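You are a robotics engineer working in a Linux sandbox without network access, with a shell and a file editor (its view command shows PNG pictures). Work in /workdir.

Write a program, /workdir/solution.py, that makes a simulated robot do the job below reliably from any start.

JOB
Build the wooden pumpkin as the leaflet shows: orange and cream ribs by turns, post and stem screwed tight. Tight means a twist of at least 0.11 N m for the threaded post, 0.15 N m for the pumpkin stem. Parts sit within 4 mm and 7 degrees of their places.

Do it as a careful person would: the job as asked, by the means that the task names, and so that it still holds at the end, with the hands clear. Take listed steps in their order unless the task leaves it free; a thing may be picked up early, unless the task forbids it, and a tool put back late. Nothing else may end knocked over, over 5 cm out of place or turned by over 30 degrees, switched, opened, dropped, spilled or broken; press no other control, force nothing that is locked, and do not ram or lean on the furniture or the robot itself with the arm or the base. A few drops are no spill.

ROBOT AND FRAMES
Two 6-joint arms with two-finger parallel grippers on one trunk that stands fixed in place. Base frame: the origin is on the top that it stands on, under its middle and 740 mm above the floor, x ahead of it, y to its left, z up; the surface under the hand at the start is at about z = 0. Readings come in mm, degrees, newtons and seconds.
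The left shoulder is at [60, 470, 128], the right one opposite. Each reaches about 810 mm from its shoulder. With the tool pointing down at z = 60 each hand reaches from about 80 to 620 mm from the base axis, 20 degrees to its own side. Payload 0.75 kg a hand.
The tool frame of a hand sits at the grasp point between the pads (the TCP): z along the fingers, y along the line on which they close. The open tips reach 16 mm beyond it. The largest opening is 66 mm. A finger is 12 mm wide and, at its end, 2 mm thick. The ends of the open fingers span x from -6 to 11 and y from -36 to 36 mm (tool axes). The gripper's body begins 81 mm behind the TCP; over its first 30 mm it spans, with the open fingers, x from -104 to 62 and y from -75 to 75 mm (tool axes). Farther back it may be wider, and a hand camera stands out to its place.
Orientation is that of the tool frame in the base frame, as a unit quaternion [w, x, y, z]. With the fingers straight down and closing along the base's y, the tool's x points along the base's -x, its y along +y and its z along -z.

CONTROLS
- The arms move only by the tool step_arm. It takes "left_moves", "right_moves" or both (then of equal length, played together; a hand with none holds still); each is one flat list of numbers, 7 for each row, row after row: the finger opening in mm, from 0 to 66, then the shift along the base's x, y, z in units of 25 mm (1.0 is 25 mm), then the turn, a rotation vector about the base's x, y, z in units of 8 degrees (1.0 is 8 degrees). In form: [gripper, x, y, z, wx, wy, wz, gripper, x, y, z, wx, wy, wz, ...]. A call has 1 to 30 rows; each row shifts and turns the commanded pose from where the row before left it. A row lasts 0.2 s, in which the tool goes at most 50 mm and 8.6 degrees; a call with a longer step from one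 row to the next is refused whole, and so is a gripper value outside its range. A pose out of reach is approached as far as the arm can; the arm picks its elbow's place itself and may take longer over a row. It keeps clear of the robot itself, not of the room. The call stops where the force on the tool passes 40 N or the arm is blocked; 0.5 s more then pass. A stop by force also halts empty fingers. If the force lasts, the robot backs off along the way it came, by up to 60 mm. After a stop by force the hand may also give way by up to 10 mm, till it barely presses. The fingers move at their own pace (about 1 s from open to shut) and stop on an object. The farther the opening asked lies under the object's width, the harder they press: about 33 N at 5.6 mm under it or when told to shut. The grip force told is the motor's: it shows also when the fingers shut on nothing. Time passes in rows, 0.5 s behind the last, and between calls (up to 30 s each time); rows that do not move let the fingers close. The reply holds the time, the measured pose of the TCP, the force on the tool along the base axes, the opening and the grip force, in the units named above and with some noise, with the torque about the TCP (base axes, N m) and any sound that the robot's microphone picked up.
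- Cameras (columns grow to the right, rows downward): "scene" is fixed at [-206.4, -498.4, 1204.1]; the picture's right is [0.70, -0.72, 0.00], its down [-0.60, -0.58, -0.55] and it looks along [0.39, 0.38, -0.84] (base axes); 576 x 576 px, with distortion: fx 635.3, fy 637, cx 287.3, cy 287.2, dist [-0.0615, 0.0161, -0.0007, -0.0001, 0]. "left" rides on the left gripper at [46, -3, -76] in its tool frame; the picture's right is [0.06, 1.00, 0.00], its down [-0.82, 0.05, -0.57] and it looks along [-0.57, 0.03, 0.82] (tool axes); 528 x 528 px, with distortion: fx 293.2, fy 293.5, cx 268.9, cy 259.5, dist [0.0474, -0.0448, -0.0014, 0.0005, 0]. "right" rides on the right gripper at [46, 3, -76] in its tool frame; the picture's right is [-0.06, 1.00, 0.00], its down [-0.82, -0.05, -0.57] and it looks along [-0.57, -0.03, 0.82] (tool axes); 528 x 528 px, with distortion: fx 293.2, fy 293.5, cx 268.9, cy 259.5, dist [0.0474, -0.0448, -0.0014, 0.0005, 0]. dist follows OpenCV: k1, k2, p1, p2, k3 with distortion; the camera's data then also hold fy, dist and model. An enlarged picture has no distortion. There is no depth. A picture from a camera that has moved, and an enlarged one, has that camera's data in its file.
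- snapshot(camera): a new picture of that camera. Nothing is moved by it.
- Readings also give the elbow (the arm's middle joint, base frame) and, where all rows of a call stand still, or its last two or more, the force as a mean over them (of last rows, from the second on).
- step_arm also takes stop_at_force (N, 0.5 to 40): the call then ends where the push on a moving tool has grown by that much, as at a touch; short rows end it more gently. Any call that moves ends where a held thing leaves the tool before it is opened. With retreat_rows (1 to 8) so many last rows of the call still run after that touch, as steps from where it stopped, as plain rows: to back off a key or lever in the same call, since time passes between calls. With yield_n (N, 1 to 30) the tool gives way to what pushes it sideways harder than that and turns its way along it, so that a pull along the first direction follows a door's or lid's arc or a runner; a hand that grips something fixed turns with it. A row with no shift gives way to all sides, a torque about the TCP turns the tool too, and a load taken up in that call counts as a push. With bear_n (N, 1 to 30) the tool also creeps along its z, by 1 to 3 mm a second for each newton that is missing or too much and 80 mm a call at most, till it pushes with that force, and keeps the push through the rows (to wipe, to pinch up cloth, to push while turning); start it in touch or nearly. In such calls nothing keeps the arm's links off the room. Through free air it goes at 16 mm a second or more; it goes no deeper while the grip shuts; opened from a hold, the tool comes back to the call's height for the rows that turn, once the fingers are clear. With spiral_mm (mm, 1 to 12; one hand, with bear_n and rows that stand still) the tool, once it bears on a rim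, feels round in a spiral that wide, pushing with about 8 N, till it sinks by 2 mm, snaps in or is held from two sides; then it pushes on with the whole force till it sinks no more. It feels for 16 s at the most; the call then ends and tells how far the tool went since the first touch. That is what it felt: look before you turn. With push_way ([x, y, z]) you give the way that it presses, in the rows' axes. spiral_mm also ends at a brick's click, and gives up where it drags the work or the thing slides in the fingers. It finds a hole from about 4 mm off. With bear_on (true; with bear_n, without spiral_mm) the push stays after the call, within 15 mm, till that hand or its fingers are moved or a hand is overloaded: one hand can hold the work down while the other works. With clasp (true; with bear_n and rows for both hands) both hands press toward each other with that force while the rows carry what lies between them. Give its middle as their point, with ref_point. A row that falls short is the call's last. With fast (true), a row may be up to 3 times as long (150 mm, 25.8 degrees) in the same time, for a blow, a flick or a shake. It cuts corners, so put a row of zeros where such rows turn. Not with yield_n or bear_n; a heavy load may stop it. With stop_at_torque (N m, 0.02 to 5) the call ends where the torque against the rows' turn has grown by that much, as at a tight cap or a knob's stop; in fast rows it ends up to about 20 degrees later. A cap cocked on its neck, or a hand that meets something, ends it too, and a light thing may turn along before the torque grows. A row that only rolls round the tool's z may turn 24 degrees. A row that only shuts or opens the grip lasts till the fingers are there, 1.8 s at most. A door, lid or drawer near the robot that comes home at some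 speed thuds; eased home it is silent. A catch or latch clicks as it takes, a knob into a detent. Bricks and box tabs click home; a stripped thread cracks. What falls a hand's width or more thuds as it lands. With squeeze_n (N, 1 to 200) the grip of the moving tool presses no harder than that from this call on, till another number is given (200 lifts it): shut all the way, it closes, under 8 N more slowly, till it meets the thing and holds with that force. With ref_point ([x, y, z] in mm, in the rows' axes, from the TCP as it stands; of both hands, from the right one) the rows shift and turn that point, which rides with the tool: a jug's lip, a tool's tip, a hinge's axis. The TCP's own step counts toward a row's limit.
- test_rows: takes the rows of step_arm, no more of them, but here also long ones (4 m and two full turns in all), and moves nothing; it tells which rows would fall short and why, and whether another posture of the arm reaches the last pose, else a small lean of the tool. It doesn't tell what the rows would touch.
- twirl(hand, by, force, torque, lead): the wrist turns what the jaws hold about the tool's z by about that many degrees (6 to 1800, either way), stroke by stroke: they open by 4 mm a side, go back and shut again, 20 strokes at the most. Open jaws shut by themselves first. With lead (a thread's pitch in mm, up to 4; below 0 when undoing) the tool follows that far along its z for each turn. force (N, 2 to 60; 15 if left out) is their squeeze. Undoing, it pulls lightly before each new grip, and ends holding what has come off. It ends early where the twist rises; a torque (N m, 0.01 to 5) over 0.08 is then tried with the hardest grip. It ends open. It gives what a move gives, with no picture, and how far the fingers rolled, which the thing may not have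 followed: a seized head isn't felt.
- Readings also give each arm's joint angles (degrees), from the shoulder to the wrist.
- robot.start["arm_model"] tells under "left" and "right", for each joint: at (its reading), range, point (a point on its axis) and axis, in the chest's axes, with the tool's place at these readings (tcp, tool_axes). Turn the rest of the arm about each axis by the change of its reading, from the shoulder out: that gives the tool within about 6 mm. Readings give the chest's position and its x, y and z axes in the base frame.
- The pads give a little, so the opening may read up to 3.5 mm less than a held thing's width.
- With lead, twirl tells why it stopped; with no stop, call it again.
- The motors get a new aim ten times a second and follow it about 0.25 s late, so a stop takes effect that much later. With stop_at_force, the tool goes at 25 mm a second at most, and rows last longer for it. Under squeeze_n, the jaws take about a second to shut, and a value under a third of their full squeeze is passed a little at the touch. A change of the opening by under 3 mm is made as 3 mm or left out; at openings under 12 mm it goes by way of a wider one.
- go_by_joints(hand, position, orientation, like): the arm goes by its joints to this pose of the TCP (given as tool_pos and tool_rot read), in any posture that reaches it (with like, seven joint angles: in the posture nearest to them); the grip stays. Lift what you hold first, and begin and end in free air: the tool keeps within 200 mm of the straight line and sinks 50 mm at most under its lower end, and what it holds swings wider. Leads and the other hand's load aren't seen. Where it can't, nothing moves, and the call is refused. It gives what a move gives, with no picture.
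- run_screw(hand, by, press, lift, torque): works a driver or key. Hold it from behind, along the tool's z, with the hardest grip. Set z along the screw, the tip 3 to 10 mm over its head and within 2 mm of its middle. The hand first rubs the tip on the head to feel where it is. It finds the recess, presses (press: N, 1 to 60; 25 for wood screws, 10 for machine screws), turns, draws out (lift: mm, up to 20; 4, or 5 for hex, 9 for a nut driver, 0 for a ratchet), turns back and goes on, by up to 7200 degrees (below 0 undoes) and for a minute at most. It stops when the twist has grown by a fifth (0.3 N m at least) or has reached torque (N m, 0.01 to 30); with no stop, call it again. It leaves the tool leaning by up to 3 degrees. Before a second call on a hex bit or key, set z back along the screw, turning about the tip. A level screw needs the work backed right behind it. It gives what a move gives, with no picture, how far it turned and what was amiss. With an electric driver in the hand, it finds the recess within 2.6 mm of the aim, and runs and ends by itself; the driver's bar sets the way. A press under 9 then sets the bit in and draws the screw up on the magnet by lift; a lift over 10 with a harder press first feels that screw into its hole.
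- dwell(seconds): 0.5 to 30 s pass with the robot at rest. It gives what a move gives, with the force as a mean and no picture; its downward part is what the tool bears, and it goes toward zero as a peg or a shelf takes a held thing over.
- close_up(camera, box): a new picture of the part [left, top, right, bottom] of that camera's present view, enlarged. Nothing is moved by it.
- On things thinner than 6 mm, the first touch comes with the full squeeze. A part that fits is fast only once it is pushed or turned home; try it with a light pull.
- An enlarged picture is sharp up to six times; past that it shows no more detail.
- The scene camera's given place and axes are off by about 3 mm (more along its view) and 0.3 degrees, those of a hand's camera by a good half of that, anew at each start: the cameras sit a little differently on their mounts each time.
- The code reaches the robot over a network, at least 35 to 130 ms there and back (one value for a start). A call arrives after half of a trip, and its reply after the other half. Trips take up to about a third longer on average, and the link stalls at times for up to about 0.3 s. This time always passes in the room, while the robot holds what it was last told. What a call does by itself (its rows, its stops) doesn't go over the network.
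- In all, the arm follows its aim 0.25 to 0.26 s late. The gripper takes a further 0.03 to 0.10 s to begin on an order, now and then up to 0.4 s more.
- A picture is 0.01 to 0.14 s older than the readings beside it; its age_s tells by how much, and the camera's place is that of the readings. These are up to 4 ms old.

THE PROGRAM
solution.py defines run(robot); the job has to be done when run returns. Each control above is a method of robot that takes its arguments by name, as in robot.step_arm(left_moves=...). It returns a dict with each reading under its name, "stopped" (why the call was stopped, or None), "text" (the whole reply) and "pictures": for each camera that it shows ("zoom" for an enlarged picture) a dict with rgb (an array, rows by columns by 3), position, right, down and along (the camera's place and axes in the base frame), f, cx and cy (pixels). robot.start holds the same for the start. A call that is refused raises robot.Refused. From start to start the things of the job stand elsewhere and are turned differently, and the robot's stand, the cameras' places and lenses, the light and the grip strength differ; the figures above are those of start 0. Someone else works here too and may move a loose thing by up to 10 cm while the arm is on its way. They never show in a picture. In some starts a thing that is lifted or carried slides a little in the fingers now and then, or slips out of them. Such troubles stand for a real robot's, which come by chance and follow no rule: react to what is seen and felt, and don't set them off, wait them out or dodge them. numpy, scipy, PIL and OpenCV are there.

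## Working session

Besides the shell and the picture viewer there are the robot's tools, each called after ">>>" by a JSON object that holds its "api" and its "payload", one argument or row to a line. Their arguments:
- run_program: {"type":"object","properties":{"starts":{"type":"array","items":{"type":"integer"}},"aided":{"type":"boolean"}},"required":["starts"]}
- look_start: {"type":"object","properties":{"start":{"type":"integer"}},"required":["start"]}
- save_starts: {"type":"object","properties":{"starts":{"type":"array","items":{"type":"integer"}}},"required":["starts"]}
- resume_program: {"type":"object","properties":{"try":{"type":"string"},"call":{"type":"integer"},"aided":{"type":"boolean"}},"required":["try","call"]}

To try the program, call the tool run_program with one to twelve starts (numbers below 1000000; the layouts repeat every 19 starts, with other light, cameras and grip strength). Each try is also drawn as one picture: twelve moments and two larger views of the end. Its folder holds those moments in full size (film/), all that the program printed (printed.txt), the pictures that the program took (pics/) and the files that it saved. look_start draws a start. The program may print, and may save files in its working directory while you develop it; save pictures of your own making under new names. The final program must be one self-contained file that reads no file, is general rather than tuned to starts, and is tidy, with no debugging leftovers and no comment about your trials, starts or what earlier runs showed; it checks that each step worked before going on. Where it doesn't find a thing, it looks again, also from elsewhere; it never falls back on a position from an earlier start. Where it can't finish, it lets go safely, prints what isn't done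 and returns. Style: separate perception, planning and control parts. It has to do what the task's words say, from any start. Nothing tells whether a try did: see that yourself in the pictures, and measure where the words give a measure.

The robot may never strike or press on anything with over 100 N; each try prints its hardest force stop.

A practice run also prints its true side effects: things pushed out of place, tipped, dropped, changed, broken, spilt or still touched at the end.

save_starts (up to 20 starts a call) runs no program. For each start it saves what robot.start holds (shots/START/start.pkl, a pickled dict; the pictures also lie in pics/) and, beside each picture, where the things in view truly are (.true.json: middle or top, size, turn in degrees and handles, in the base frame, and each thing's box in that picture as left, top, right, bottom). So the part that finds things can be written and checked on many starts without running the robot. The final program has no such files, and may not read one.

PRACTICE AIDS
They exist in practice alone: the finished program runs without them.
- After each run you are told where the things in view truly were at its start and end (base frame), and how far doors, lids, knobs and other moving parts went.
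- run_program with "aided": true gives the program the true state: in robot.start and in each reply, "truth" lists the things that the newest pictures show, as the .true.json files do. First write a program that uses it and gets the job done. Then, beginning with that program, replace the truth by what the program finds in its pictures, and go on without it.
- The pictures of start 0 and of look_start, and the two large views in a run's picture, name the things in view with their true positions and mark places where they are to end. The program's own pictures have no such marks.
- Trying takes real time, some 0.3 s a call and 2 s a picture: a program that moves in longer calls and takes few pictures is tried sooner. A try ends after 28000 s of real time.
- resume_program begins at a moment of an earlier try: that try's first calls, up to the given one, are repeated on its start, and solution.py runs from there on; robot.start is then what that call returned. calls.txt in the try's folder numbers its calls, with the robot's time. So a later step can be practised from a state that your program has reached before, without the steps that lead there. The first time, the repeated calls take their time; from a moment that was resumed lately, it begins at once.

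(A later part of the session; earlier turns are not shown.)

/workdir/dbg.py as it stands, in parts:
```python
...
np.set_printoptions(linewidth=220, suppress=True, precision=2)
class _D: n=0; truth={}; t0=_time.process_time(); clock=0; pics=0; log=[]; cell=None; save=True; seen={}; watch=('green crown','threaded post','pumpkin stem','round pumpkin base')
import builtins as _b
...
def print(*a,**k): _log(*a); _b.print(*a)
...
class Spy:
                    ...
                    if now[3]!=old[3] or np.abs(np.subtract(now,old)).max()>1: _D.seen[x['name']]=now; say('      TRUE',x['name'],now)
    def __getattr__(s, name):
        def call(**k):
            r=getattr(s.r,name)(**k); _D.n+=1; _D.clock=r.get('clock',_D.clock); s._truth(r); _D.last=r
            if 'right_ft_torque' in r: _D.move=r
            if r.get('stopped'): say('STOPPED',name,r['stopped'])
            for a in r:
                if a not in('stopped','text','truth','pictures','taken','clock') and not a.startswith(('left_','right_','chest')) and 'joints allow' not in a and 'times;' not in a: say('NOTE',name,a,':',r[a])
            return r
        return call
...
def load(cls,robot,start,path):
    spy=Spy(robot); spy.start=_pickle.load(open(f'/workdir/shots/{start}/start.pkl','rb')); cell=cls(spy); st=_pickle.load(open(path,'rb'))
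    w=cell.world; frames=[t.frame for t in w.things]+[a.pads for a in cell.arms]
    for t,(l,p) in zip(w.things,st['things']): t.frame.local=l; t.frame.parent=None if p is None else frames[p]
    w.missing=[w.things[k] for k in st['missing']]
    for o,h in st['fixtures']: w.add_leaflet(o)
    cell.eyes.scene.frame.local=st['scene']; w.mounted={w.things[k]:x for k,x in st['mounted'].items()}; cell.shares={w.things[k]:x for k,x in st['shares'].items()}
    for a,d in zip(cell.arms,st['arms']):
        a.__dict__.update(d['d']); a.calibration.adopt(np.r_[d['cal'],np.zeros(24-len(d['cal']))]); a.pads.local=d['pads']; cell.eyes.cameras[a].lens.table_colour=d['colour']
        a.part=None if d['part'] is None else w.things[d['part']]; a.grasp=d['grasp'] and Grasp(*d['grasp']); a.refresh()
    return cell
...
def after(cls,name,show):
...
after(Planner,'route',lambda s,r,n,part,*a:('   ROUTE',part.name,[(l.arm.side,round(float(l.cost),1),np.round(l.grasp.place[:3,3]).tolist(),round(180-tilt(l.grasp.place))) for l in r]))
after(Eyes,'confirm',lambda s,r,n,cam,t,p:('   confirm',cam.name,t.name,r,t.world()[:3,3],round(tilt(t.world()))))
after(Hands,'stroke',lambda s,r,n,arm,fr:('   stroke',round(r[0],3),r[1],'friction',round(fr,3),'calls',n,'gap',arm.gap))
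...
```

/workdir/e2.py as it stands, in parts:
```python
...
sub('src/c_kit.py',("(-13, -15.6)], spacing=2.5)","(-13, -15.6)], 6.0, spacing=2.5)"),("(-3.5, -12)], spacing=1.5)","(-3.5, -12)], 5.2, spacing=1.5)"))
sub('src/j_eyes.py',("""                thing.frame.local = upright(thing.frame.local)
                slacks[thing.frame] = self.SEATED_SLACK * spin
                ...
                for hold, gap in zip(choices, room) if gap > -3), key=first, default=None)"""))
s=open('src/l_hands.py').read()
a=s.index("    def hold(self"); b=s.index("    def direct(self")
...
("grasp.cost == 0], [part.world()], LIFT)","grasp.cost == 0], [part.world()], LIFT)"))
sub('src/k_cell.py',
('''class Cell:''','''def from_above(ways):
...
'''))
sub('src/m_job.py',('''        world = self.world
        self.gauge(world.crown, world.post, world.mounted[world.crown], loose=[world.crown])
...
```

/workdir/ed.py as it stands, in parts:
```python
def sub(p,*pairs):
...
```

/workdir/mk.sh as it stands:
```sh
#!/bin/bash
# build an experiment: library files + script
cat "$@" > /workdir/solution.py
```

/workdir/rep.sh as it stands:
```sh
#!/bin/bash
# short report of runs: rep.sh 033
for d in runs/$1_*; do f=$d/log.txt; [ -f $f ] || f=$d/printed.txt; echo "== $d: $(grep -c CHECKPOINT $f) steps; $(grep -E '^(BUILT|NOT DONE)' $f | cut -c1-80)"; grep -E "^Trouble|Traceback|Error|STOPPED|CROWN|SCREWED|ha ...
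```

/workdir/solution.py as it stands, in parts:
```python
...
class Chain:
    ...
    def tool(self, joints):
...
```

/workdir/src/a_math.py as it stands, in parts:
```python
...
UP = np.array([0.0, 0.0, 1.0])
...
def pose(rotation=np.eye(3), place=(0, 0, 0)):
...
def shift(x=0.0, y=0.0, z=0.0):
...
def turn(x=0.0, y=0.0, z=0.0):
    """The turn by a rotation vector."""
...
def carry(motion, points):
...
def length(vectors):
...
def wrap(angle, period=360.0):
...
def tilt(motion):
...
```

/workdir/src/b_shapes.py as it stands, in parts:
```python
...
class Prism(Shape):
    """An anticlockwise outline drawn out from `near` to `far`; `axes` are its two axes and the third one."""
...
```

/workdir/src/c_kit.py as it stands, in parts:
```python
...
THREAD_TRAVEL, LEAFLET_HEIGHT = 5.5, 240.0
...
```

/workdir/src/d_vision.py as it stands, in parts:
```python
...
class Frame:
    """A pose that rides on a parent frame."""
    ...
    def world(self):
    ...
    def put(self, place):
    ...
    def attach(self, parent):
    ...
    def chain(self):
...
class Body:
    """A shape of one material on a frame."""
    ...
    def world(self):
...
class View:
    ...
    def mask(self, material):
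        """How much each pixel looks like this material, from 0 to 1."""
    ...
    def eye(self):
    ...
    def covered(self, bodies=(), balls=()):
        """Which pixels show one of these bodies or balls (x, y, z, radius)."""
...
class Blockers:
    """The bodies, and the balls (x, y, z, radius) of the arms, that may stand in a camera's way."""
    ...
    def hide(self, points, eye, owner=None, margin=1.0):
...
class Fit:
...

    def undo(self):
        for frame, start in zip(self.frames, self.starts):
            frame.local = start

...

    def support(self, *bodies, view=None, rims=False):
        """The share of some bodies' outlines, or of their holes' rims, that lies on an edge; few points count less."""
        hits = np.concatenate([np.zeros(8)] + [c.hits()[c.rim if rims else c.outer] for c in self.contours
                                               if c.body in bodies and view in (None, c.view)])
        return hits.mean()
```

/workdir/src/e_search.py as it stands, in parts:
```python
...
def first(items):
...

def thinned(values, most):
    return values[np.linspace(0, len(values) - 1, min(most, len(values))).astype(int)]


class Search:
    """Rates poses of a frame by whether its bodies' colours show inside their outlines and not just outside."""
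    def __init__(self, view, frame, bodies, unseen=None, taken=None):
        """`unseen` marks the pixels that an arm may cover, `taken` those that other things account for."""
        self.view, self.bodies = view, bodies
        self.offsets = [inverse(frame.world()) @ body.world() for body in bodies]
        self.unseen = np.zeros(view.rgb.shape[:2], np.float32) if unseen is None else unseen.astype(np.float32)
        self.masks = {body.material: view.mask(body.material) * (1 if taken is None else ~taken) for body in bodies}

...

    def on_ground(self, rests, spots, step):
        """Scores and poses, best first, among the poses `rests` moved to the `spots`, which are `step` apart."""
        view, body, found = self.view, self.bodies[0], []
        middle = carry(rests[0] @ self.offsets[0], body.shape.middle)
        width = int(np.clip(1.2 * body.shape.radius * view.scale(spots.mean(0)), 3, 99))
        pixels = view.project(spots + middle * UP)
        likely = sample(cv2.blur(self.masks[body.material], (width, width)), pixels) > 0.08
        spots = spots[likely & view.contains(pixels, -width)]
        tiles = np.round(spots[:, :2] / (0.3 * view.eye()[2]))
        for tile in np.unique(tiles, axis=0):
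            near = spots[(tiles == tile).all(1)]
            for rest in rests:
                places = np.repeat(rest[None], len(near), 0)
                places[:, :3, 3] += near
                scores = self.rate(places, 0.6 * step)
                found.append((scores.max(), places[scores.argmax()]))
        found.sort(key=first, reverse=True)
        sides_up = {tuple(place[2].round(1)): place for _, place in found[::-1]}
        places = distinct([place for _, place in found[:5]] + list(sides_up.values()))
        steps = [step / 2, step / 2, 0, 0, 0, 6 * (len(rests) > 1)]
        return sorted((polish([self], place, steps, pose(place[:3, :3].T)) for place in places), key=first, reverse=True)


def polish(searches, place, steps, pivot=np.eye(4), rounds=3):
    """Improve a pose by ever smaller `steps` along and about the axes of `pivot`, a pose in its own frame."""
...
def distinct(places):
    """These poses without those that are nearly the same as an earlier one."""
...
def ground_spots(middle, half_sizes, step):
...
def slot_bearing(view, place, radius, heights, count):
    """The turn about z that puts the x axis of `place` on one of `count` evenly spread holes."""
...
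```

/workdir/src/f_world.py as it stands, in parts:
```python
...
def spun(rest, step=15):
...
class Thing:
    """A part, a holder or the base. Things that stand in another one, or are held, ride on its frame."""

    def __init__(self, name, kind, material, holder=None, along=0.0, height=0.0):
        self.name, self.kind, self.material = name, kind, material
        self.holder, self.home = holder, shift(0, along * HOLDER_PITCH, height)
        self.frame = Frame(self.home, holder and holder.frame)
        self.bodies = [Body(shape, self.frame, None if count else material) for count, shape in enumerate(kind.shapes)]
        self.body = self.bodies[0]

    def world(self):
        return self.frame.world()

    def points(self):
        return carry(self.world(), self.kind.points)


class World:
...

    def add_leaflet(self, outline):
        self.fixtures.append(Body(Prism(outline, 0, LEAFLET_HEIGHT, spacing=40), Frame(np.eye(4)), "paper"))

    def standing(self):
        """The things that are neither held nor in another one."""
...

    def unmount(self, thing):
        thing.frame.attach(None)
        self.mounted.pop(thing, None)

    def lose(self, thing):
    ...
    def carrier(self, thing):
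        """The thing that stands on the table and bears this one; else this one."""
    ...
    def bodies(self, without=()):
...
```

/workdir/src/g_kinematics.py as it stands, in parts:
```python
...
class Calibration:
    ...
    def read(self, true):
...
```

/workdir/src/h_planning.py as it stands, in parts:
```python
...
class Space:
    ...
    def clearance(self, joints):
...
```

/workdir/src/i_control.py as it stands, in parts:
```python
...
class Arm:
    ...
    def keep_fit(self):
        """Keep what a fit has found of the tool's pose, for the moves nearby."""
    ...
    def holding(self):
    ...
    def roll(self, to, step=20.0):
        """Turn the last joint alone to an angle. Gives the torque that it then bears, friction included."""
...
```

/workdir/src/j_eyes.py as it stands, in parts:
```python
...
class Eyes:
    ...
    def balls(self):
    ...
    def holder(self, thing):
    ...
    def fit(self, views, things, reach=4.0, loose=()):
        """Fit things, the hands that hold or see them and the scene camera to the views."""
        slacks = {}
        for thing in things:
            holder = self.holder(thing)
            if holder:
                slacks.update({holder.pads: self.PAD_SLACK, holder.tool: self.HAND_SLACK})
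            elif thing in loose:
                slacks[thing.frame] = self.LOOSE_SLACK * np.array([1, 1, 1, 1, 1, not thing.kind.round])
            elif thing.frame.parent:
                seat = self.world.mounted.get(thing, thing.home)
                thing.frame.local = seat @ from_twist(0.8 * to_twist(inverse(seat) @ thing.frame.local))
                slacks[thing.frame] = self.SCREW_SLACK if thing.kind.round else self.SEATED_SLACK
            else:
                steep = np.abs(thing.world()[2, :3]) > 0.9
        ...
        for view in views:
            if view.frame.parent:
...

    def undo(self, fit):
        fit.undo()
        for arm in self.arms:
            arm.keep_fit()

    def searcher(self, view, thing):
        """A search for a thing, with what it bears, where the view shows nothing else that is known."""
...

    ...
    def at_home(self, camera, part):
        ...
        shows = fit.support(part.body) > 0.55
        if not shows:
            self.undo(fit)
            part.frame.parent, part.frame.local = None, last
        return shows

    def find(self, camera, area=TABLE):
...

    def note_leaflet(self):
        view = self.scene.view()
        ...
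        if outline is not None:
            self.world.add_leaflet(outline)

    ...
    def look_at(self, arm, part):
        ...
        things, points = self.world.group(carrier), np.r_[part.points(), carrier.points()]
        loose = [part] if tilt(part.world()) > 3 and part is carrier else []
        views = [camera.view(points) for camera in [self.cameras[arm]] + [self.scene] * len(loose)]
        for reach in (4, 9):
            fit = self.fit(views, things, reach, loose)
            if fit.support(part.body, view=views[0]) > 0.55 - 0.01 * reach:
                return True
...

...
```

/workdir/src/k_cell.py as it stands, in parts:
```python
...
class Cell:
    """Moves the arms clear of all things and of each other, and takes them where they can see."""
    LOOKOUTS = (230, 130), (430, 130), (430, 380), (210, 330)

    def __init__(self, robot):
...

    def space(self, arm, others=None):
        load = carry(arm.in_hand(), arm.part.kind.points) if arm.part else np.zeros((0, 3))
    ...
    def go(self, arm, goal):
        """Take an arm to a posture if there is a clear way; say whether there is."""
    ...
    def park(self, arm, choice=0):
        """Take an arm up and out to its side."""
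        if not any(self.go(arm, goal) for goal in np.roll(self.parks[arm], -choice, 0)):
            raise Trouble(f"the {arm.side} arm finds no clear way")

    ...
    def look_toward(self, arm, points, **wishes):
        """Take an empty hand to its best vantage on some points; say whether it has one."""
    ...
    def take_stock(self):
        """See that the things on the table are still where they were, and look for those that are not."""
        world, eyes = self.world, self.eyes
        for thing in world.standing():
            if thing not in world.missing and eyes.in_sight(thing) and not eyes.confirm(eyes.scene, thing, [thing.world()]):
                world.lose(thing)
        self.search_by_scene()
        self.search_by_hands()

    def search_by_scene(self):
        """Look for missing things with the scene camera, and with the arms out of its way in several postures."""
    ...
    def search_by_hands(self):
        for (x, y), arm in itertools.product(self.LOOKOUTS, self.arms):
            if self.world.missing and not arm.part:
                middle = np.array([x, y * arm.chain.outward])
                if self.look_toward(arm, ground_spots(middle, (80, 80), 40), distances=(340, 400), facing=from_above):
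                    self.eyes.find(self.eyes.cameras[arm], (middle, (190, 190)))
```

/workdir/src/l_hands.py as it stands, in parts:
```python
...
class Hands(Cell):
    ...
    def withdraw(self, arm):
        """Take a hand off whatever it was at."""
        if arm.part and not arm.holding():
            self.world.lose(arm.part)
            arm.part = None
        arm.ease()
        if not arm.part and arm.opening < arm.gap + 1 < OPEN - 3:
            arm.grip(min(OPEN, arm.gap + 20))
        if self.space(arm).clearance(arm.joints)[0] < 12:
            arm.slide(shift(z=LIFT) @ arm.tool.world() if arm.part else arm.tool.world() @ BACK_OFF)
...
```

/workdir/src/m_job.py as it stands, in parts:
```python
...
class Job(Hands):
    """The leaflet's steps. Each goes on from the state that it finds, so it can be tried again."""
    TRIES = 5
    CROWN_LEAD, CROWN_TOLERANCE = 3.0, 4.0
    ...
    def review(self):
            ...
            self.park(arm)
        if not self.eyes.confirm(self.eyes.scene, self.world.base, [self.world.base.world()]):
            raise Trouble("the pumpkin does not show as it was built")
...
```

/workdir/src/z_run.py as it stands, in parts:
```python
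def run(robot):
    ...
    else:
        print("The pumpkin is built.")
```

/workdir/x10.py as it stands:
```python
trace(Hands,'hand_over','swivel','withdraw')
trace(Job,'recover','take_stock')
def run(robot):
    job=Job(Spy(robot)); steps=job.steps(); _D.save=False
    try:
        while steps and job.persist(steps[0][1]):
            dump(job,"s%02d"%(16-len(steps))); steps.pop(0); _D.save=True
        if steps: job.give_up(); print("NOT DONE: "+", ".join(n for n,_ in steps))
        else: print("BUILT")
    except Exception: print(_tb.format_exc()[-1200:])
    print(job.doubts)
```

```bash
cd /workdir && cp -r src old/src_ctx8 && cat ed.py && cat src/a_math.py | sed -n 1,89p && python3 - <<'EOF'
from ed import sub
sub('src/e_search.py',
('''        """Scores and poses, best first, among the poses `rests` moved to the `spots`, which are `step` apart."""''',
 '''        """Scores and poses, best first, among the poses `rests` moved to the `spots`, which are `step` apart."""'''),
('''        found.sort(key=first, reverse=True)
        sides_up = {tuple(place[2].round(1)): place for _, place in found[::-1]}
        places = distinct([place for _, place in found[:5]] + list(sides_up.values()))
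        steps = [step / 2, step / 2, 0, 0, 0, 6 * (len(rests) > 1)]
        return sorted((polish([self], place, steps, pose(place[:3, :3].T)) for place in places), key=first, reverse=True)
''','''        return ranked(found)
'''),
('''def thinned(values, most):''','''def ranked(scored):
    return sorted(scored, key=first, reverse=True)


def thinned(values, most):'''))
sub('src/f_world.py',
('''    """A part, a holder or the base. Things that stand in another one, or are held, ride on its frame."""
''','''    """A part, a holder or the base. Things that stand in another one, or are held, ride on its frame.

    A part is `askew` if it neither sits in a place of its own nor lies flat on the table.
    """
'''),
('''        self.body = self.bodies[0]
''','''        self.body, self.askew = self.bodies[0], False
'''),
('''    def add_leaflet(self, outline):
        self.fixtures.append(Body(Prism(outline, 0, LEAFLET_HEIGHT, spacing=40), Frame(np.eye(4)), "paper"))
''','''    def place_leaflet(self, outline):
        self.fixtures[3:] = [Body(Prism(outline, 0, LEAFLET_HEIGHT, spacing=40), Frame(np.eye(4)), "paper")]
'''),
('''    def unmount(self, thing):
        thing.frame.attach(None)
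''','''    def unmount(self, thing):
        thing.askew |= thing.frame.parent is not None
        thing.frame.attach(None)
'''))
s=open('src/j_eyes.py').read()
a=s.index('    def searcher('); b=s.index('    def note_leaflet(')
s=s[:a]+'''    def searcher(self, view, thing, floors=()):
        """A search for a thing, with what it bears, where the view shows nothing else that is known.

        It may lie on the bodies `floors`, so these count only where they show their own colour.
        """
        group = self.world.group(thing)
        others = self.world.bodies(without=group)
        taken = view.covered([body for body in others if body.material and body not in floors])
        for body in set(floors) & set(others):
            taken |= view.covered([body]) & (view.mask(body.material) > 0.15 * view.mask(thing.body.material))
        return Search(view, thing.frame, [member.body for member in group], view.covered(others, self.balls()), taken)

    def search(self, view, thing, area):
        """Scores and poses of a thing on the table, best first."""
        search, rests = self.searcher(view, thing), thing.kind.rests
        if len(self.world.group(thing)) > 1:
            rests = spun(rests[0], 12)
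        found = search.on_ground(rests, area)
        sides_up = {tuple(place[2].round(1)): place for _, place in found[::-1]}
        places = distinct([place for _, place in found[:5]] + list(sides_up.values()))
        steps = [search.step / 2, search.step / 2, 0, 0, 0, 6 * (len(rests) > 1)]
        return ranked(polish([search], place, steps, pose(place[:3, :3].T)) for place in places) or [(0.0, None)]

    def search_askew(self, views, part, area):
        """Scores and poses of a part that leans on something or has dropped straight down, best first."""
        floors = [thing.body for thing in (self.world.base, *self.world.holders)]
        searches, middle = [self.searcher(view, part, floors) for view in views], part.body.shape.middle
        rests = [pose(turned, (8 - ((part.kind.points - middle) @ turned[2]).min()) * UP) @ shift(*-middle)
                 for turned in Rotation.random(1500, random_state=0).as_matrix()]
        places = [place for _, place in searches[0].on_ground(rests, area)[:16]]
        places += [shift(z=-drop) @ part.world() for drop in (0, 15, 30)]
        steps = [0.7 * searches[0].step] * 3 + [8, 8, 8 * (not part.kind.round)]
        return ranked(polish(searches, place, steps, shift(*middle)) for place in places)

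    def in_sight(self, thing):
        """Whether the scene camera should see most of a thing and what it bears."""
        group = self.world.group(thing)
        points = np.concatenate([thinned(member.points(), 20) for member in group])
        blockers = Blockers(self.world.bodies(without=group), self.balls())
        return blockers.hide(points, self.scene.lens.eye()).mean() < 0.3

    def measure(self, views, thing):
        """Fit a thing that stands free, with what it bears, to some views. Tells how well it shows, up to 1."""
        group = self.world.group(thing)
        fit = self.fit(views, group, reach=9)
        if thing.kind.slots and len(group) == 1 and fit.support(thing.body, rims=True) < 0.5:
            by = slot_bearing(views[0], thing.world(), *thing.kind.slots)
            thing.frame.put(thing.world() @ turn(z=wrap(by, 360 / thing.kind.slots[2])))
            fit = self.fit(views, group, reach=3)
        rims = [fit.support(thing.body, rims=True)] if thing.kind.slots and len(group) == 1 else []
        return np.mean([fit.support(member.body) for member in group] + rims) * (thing.points()[:, 2].min() > -6)

    def confirm(self, cameras, thing, places, least=0.45):
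        """Put a thing at the best of some poses close together and tell how well it shows; 0 if under `least`."""
        group, results = self.world.group(thing), []
        frames = [member.frame for member in group] + [self.scene.frame] + [arm.tool for arm in self.arms]
        starts = [frame.local for frame in frames]
        thing.frame.put(places[0])
        points = np.concatenate([member.points() for member in group])
        views = [camera.view(points, margin=25) for camera in cameras]
        for place in places:
            thing.frame.put(place)
            results.append((self.measure(views, thing), [frame.local for frame in frames]))
            self.restore(frames, starts)
        support, found = max(results, key=first)
        if support < least:
            return 0.0
        self.restore(frames, found)
        return support

    def confirm_best(self, cameras, thing, found, least=0.45):
        """Confirm a thing at the best of the poses that a search has found, or at a good one beside it."""
        best, middle = found[0][0], thing.body.shape.middle
        if best < 0.2:
            return 0.0
        places = [place for score, place in found
                  if score > 0.7 * best and length(carry(place, middle) - carry(found[0][1], middle)) < 30]
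        return self.confirm(cameras, thing, distinct(places)[:8], least)

    def at_home(self, camera, part):
        """Put a part back in its holder if it shows there; say whether it does."""
        if part.holder is None or part.holder in self.world.missing:
            return False
        last = part.world()
        part.frame.parent, part.frame.local = part.holder.frame, part.home
        fit = self.fit([camera.view(np.r_[part.points(), part.holder.points()])], self.world.group(part.holder))
        shows = fit.support(part.body) > 0.55
        if not shows:
            self.undo(fit)
            part.frame.parent, part.frame.local = None, last
        return shows

    def spot(self, camera, view, thing, area):
        """Put a thing where it shows in an area, and say whether it does. Only a hand's camera sees it askew."""
        thing.askew = False
        support = self.confirm_best([camera], thing, self.search(view, thing, area))
        if support < 0.7 and thing.kind.grasps and camera is not self.scene:
            thing.askew = True
            found = self.search_askew([view, self.scene.view()], thing, area)
            thing.askew = self.confirm_best([camera, self.scene], thing, found, max(support + 0.05, 0.55)) > 0
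        return support > 0 or thing.askew

    def find(self, camera, area=TABLE):
        """Look for the missing things in one picture. Those that show best are taken first."""
        view, missing = camera.view(), self.world.missing
        scores = {thing: self.search(view, thing, area)[0][0] + thing.body.shape.radius / 200 for thing in missing}
        for thing in sorted(missing, key=lambda thing: (thing.holder is None, scores[thing]), reverse=True):
            missing.remove(thing)
            if not (self.at_home(camera, thing) or self.spot(camera, view, thing, area)):
                missing.append(thing)

'''+s[b:]
open('src/j_eyes.py','w').write(s)
sub('src/j_eyes.py',
('self.world.add_leaflet(outline)','self.world.place_leaflet(outline)'),
('''            elif thing in loose:
''','''            elif thing in loose or thing.askew and thing.frame.parent is None:
'''),
('''    def undo(self, fit):
        fit.undo()
        for arm in self.arms:
            arm.keep_fit()
''','''    def restore(self, frames, places):
        for frame, place in zip(frames, places):
            frame.local = place
        for arm in self.arms:
            arm.keep_fit()

    def undo(self, fit):
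        self.restore(fit.frames, fit.starts)
'''),
('''        if not shows:
            fit.undo()
        return shows

    def look_at''','''        if not shows:
            self.undo(fit)
        return shows

    def look_at'''),
('''        loose = [part] if tilt(part.world()) > 3 and part is carrier else []
        views = [camera.view(points) for camera in [self.cameras[arm]] + [self.scene] * len(loose)]
        for reach in (4, 9):
            fit = self.fit(views, things, reach, loose)
''','''        views = [camera.view(points) for camera in [self.cameras[arm]] + [self.scene] * carrier.askew]
        for reach in (4, 9):
            fit = self.fit(views, things, reach)
'''))
s=open('src/d_vision.py').read()
a=s.index('    def undo(self):'); b=s.index('    def support(')
open('src/d_vision.py','w').write(s[:a]+s[b:])
sub('src/e_search.py',
('''        self.view, self.bodies = view, bodies
''','''        self.view, self.bodies, self.step = view, bodies, np.clip(bodies[0].shape.radius / 5, 4, 12)
'''),
('''    def on_ground(self, rests, spots, step):
        """Scores and poses, best first, among the poses `rests` moved to the `spots`, which are `step` apart."""
        view, body, found = self.view, self.bodies[0], []
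''','''    def on_ground(self, rests, area):
        """Scores and poses, best first, among the poses `rests` moved about an area: its middle and half sizes."""
        view, body, spots, found = self.view, self.bodies[0], ground_spots(*area, self.step), []
'''),
('0.6 * step)','0.6 * self.step)'))
sub('src/k_cell.py',
('''    LOOKOUTS = (230, 130), (430, 130), (430, 380), (210, 330)
''','''    LOOKOUTS = [(x, y * side) for x, y in ((230, 130), (430, 130), (430, 380), (210, 330)) for side in (1, -1)]
'''),
('''        """Take an arm up and out to its side."""
        if not any(self.go(arm, goal) for goal in np.roll(self.parks[arm], -choice, 0)):
''','''        """Take an arm up and out to its side; with a load it stays over the table."""
        goals = np.roll(self.parks[arm], -choice, 0)
        if arm.part:
            goals[:, 0] = -15 * arm.chain.outward
        if not any(self.go(arm, goal) for goal in goals):
'''),
('''            if thing not in world.missing and eyes.in_sight(thing) and not eyes.confirm(eyes.scene, thing, [thing.world()]):
                world.lose(thing)
        self.search_by_scene()
        self.search_by_hands()
''','''            if thing not in world.missing and not thing.askew and eyes.in_sight(thing):
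                if not eyes.confirm([eyes.scene], thing, [thing.world()]):
                    world.lose(thing)
        strays = [thing for thing in world.missing if thing.kind.grasps]
        self.search_by_scene()
        for part in set(strays) & set(world.standing()):
            world.lose(part)
        self.search_by_hands()
'''),
('''        """See that the things on the table are still where they were, and look for those that are not."""
''','''        """See that the things on the table are still where they were, and look for those that are not.

        A stray part is too small for the scene camera to tell how it lies, so a hand's camera has to see it too.
        """
'''),
('''        for (x, y), arm in itertools.product(self.LOOKOUTS, self.arms):
            if self.world.missing and not arm.part:
                middle = np.array([x, y * arm.chain.outward])
                if self.look_toward(arm, ground_spots(middle, (80, 80), 40), distances=(340, 400), facing=from_above):
                    self.eyes.find(self.eyes.cameras[arm], (middle, (190, 190)))
''','''        """Look for missing things from above: where they were last seen, and then all over the table."""
        free = [arm for arm in self.arms if not arm.part]
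        for middle in [thing.world()[:2, 3] for thing in self.world.missing] + self.LOOKOUTS:
            if self.world.missing and free:
                arm, spots = self.nearest(free, middle), ground_spots(middle, (60, 60), 30)
                if self.look_toward(arm, spots, distances=(300, 360), facing=from_above):
                    self.eyes.find(self.eyes.cameras[arm], (middle, (190, 190)))
'''),
('''    def space(self, arm''','''    @staticmethod
    def nearest(arms, point):
        return min(arms, key=lambda arm: length(arm.chain.shoulder[:2] - point[:2]))

    def space(self, arm'''))
sub('src/m_job.py',('self.eyes.confirm(self.eyes.scene,','self.eyes.confirm([self.eyes.scene],'),('TRIES = 5','TRIES = 7'))
sub('src/l_hands.py',
('''        if arm.part and not arm.holding():
            self.world.lose(arm.part)
            arm.part = None
''','''        slipped = arm.part and not arm.holding()
        if slipped:
            self.world.lose(arm.part)
            arm.part = None
'''),
('''        if self.space(arm).clearance(arm.joints)[0] < 12:''','''        if slipped or self.space(arm).clearance(arm.joints)[0] < 12:'''))
sub('src/z_run.py',('''        print("The pumpkin is built.")''','''        print("The pumpkin is built.")
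    for doubt in job.doubts:
        print(f"Doubt: {doubt}.")'''))
sub('dbg.py',('w.add_leaflet','w.place_leaflet'),("cam.name,t.name,r,","[c.name for c in cam],t.name,round(float(r),2),'askew' if t.askew else '',"),("lambda s,r,n,cam,t,p:","lambda s,r,n,cam,t,p,least=0:"))
EOF
grep -n "add_leaflet\|on_ground\|\.doubt\|\.undo()" src/*.py *.py | grep -v "^solution\|^[a-z][0-9]" 
```

```text
def sub(p,*pairs):
    p='/workdir/'+p; s=open(p).read()
    for a,b in pairs:
        assert s.count(a)==1,(p,a,s.count(a)); s=s.replace(a,b)
    open(p,'w').write(s)
import copy
import itertools
from collections import namedtuple
from functools import partial

import cv2
import numpy as np
from scipy.ndimage import minimum_filter1d
from scipy.optimize import least_squares, linear_sum_assignment
from scipy.spatial.transform import Rotation

# =====================================================================================
# Rigid motions. A pose is a 4 x 4 matrix; lengths are in mm, angles in degrees.
# =====================================================================================

DEG = np.pi / 180
UP = np.array([0.0, 0.0, 1.0])
TWIST_UNITS = np.array([1, 1, 1, DEG, DEG, DEG])


def pose(rotation=np.eye(3), place=(0, 0, 0)):
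    result = np.eye(4)
    result[:3, :3] = rotation
    result[:3, 3] = place
    return result


def shift(x=0.0, y=0.0, z=0.0):
    return pose(place=(x, y, z))


def turn(x=0.0, y=0.0, z=0.0):
    """The turn by a rotation vector."""
    return pose(cv2.Rodrigues(np.array([x, y, z], float) * DEG)[0])


def from_twist(twist):
    return shift(*twist[:3]) @ turn(*twist[3:])


def to_twist(motion):
    return np.r_[motion[:3, 3], Rotation.from_matrix(motion[:3, :3]).as_rotvec() / DEG]


def inverse(motion):
    return pose(motion[:3, :3].T, -motion[:3, :3].T @ motion[:3, 3])


def carry(motion, points):
    return np.asarray(points, float) @ motion[:3, :3].T + motion[:3, 3]


def unit(vectors):
    vectors = np.asarray(vectors, float)
    return vectors / (np.linalg.norm(vectors, axis=-1, keepdims=True) + 1e-12)


def length(vectors):
    return np.linalg.norm(vectors, axis=-1)


def squared_up(matrix):
    """The rotation nearest to a matrix of rounded axes."""
    u, _, vt = np.linalg.svd(matrix)
    return u @ vt


def bearing(vector):
    return np.arctan2(vector[1], vector[0]) / DEG


def wrap(angle, period=360.0):
    return (angle + period / 2) % period - period / 2


def angle_between(a, b):
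    return np.arccos(np.clip(unit(a) @ unit(b), -1, 1)) / DEG


def tilt(motion):
    return angle_between(motion[:3, 2], UP)


def upright(motion, height=None):
    """The same pose stood upright, and at this height if one is given."""
    x, y, z = motion[:3, 3]
    return shift(x, y, z if height is None else height) @ turn(z=bearing(motion[:3, 0]))


src/e_search.py:46:    def on_ground(self, rests, area):
src/j_eyes.py:106:        found = search.on_ground(rests, area)
src/j_eyes.py:118:        places = [place for _, place in searches[0].on_ground(rests, area)[:16]]
src/m_job.py:21:        self.shares, self.doubts = {}, []
src/m_job.py:34:            self.doubts.append(f"the {part.name} may not be tight: it was felt to bear only {borne:.2f} N m")
src/z_run.py:11:    for doubt in job.doubts:
```

```bash
cd /workdir && python3 - <<'EOF'
from ed import sub
sub('src/k_cell.py',('''            world.lose(part)
        self.search_by_hands()
''','''            world.lose(part)
        self.search_by_hands()
        self.search_by_scene()
'''))
sub('dbg.py',
('''            r=getattr(s.r,name)(**k); _D.n+=1''','''            r=s._sabotage(name,k) or getattr(s.r,name)(**k); _D.n+=1'''),
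('''    def __getattr__(s, name):''','''    def _sabotage(s,name,k):
        key=next((a for a in k if a.endswith('_moves')),None)
        arm=_D.cell and key and next(a for a in _D.cell.arms if key.startswith(a.side))
        if name!='step_arm' or not arm or not arm.part or _D.fuse is None or k[key][0]>1: return None
        rows=len(k[key])//7
        if _D.fuse>=rows: _D.fuse-=rows; return None
        head=k[key][:7*_D.fuse]; _D.fuse=None; _D.drops+=1; wide=min(66.0,arm.gap+6)
        mv=k[key][len(head):len(head)+14]; mv[0::7]=[wide]*(len(mv)//7)
        s.r.step_arm(**{key:(head+mv)[-210:]}); s.r.step_arm(**{key:[wide,0,0,0,0,0,0]}); z=-arm.tool.world()[:3,2]
        r=s.r.step_arm(**{key:[0.0,0,0,0,0,0,0]}); _D.n+=2; r['stopped']='SABOTAGE '+arm.part.name+f' at {arm.part.world()[:3,3].round()}'
        return r
    def __getattr__(s, name):'''),
("class _D: n=0;","class _D: fuse=None; drops=0; chance=0; rng=np.random.default_rng(1); n=0;"))
s=open('dbg.py').read()
s+='''def _fuse(s,r,n,part,g):
    _D.fuse=int(_D.rng.integers(2,75)) if _D.rng.random()<_D.chance and not getattr(part,'dropped',0) else None
    if _D.fuse: part.dropped=1
after(Arm,'take',_fuse)
def _found(s,r,n,cam,view,t,area):
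    if r and t.kind.grasps:
        mid=carry(t.world(),t.body.shape.middle); near=[x for x in _D.truth if t.name.split()[-1] in x['name']]
        x=min(near,key=lambda x:length(x['centre']-mid),default=None)
        return ('   SPOT',cam.name,t.name,'askew' if t.askew else '',mid.round(),round(tilt(t.world())),'true',x and (x['centre'],x['tilt'],x['foot_top_z']))
after(Eyes,'spot',_found)
'''
open('dbg.py','w').write(s)
EOF
./mk.sh src/[a-y]_*.py dbg.py x10.py; sed -i 's/CROWN|SCREWED|hand_over|swivel/CROWN|SCREWED|hand_over|swivel|SPOT (left|right)/' rep.sh; python3 -c "import ast;ast.parse(open('solution.py').read())"
```

```text
(no output)
```

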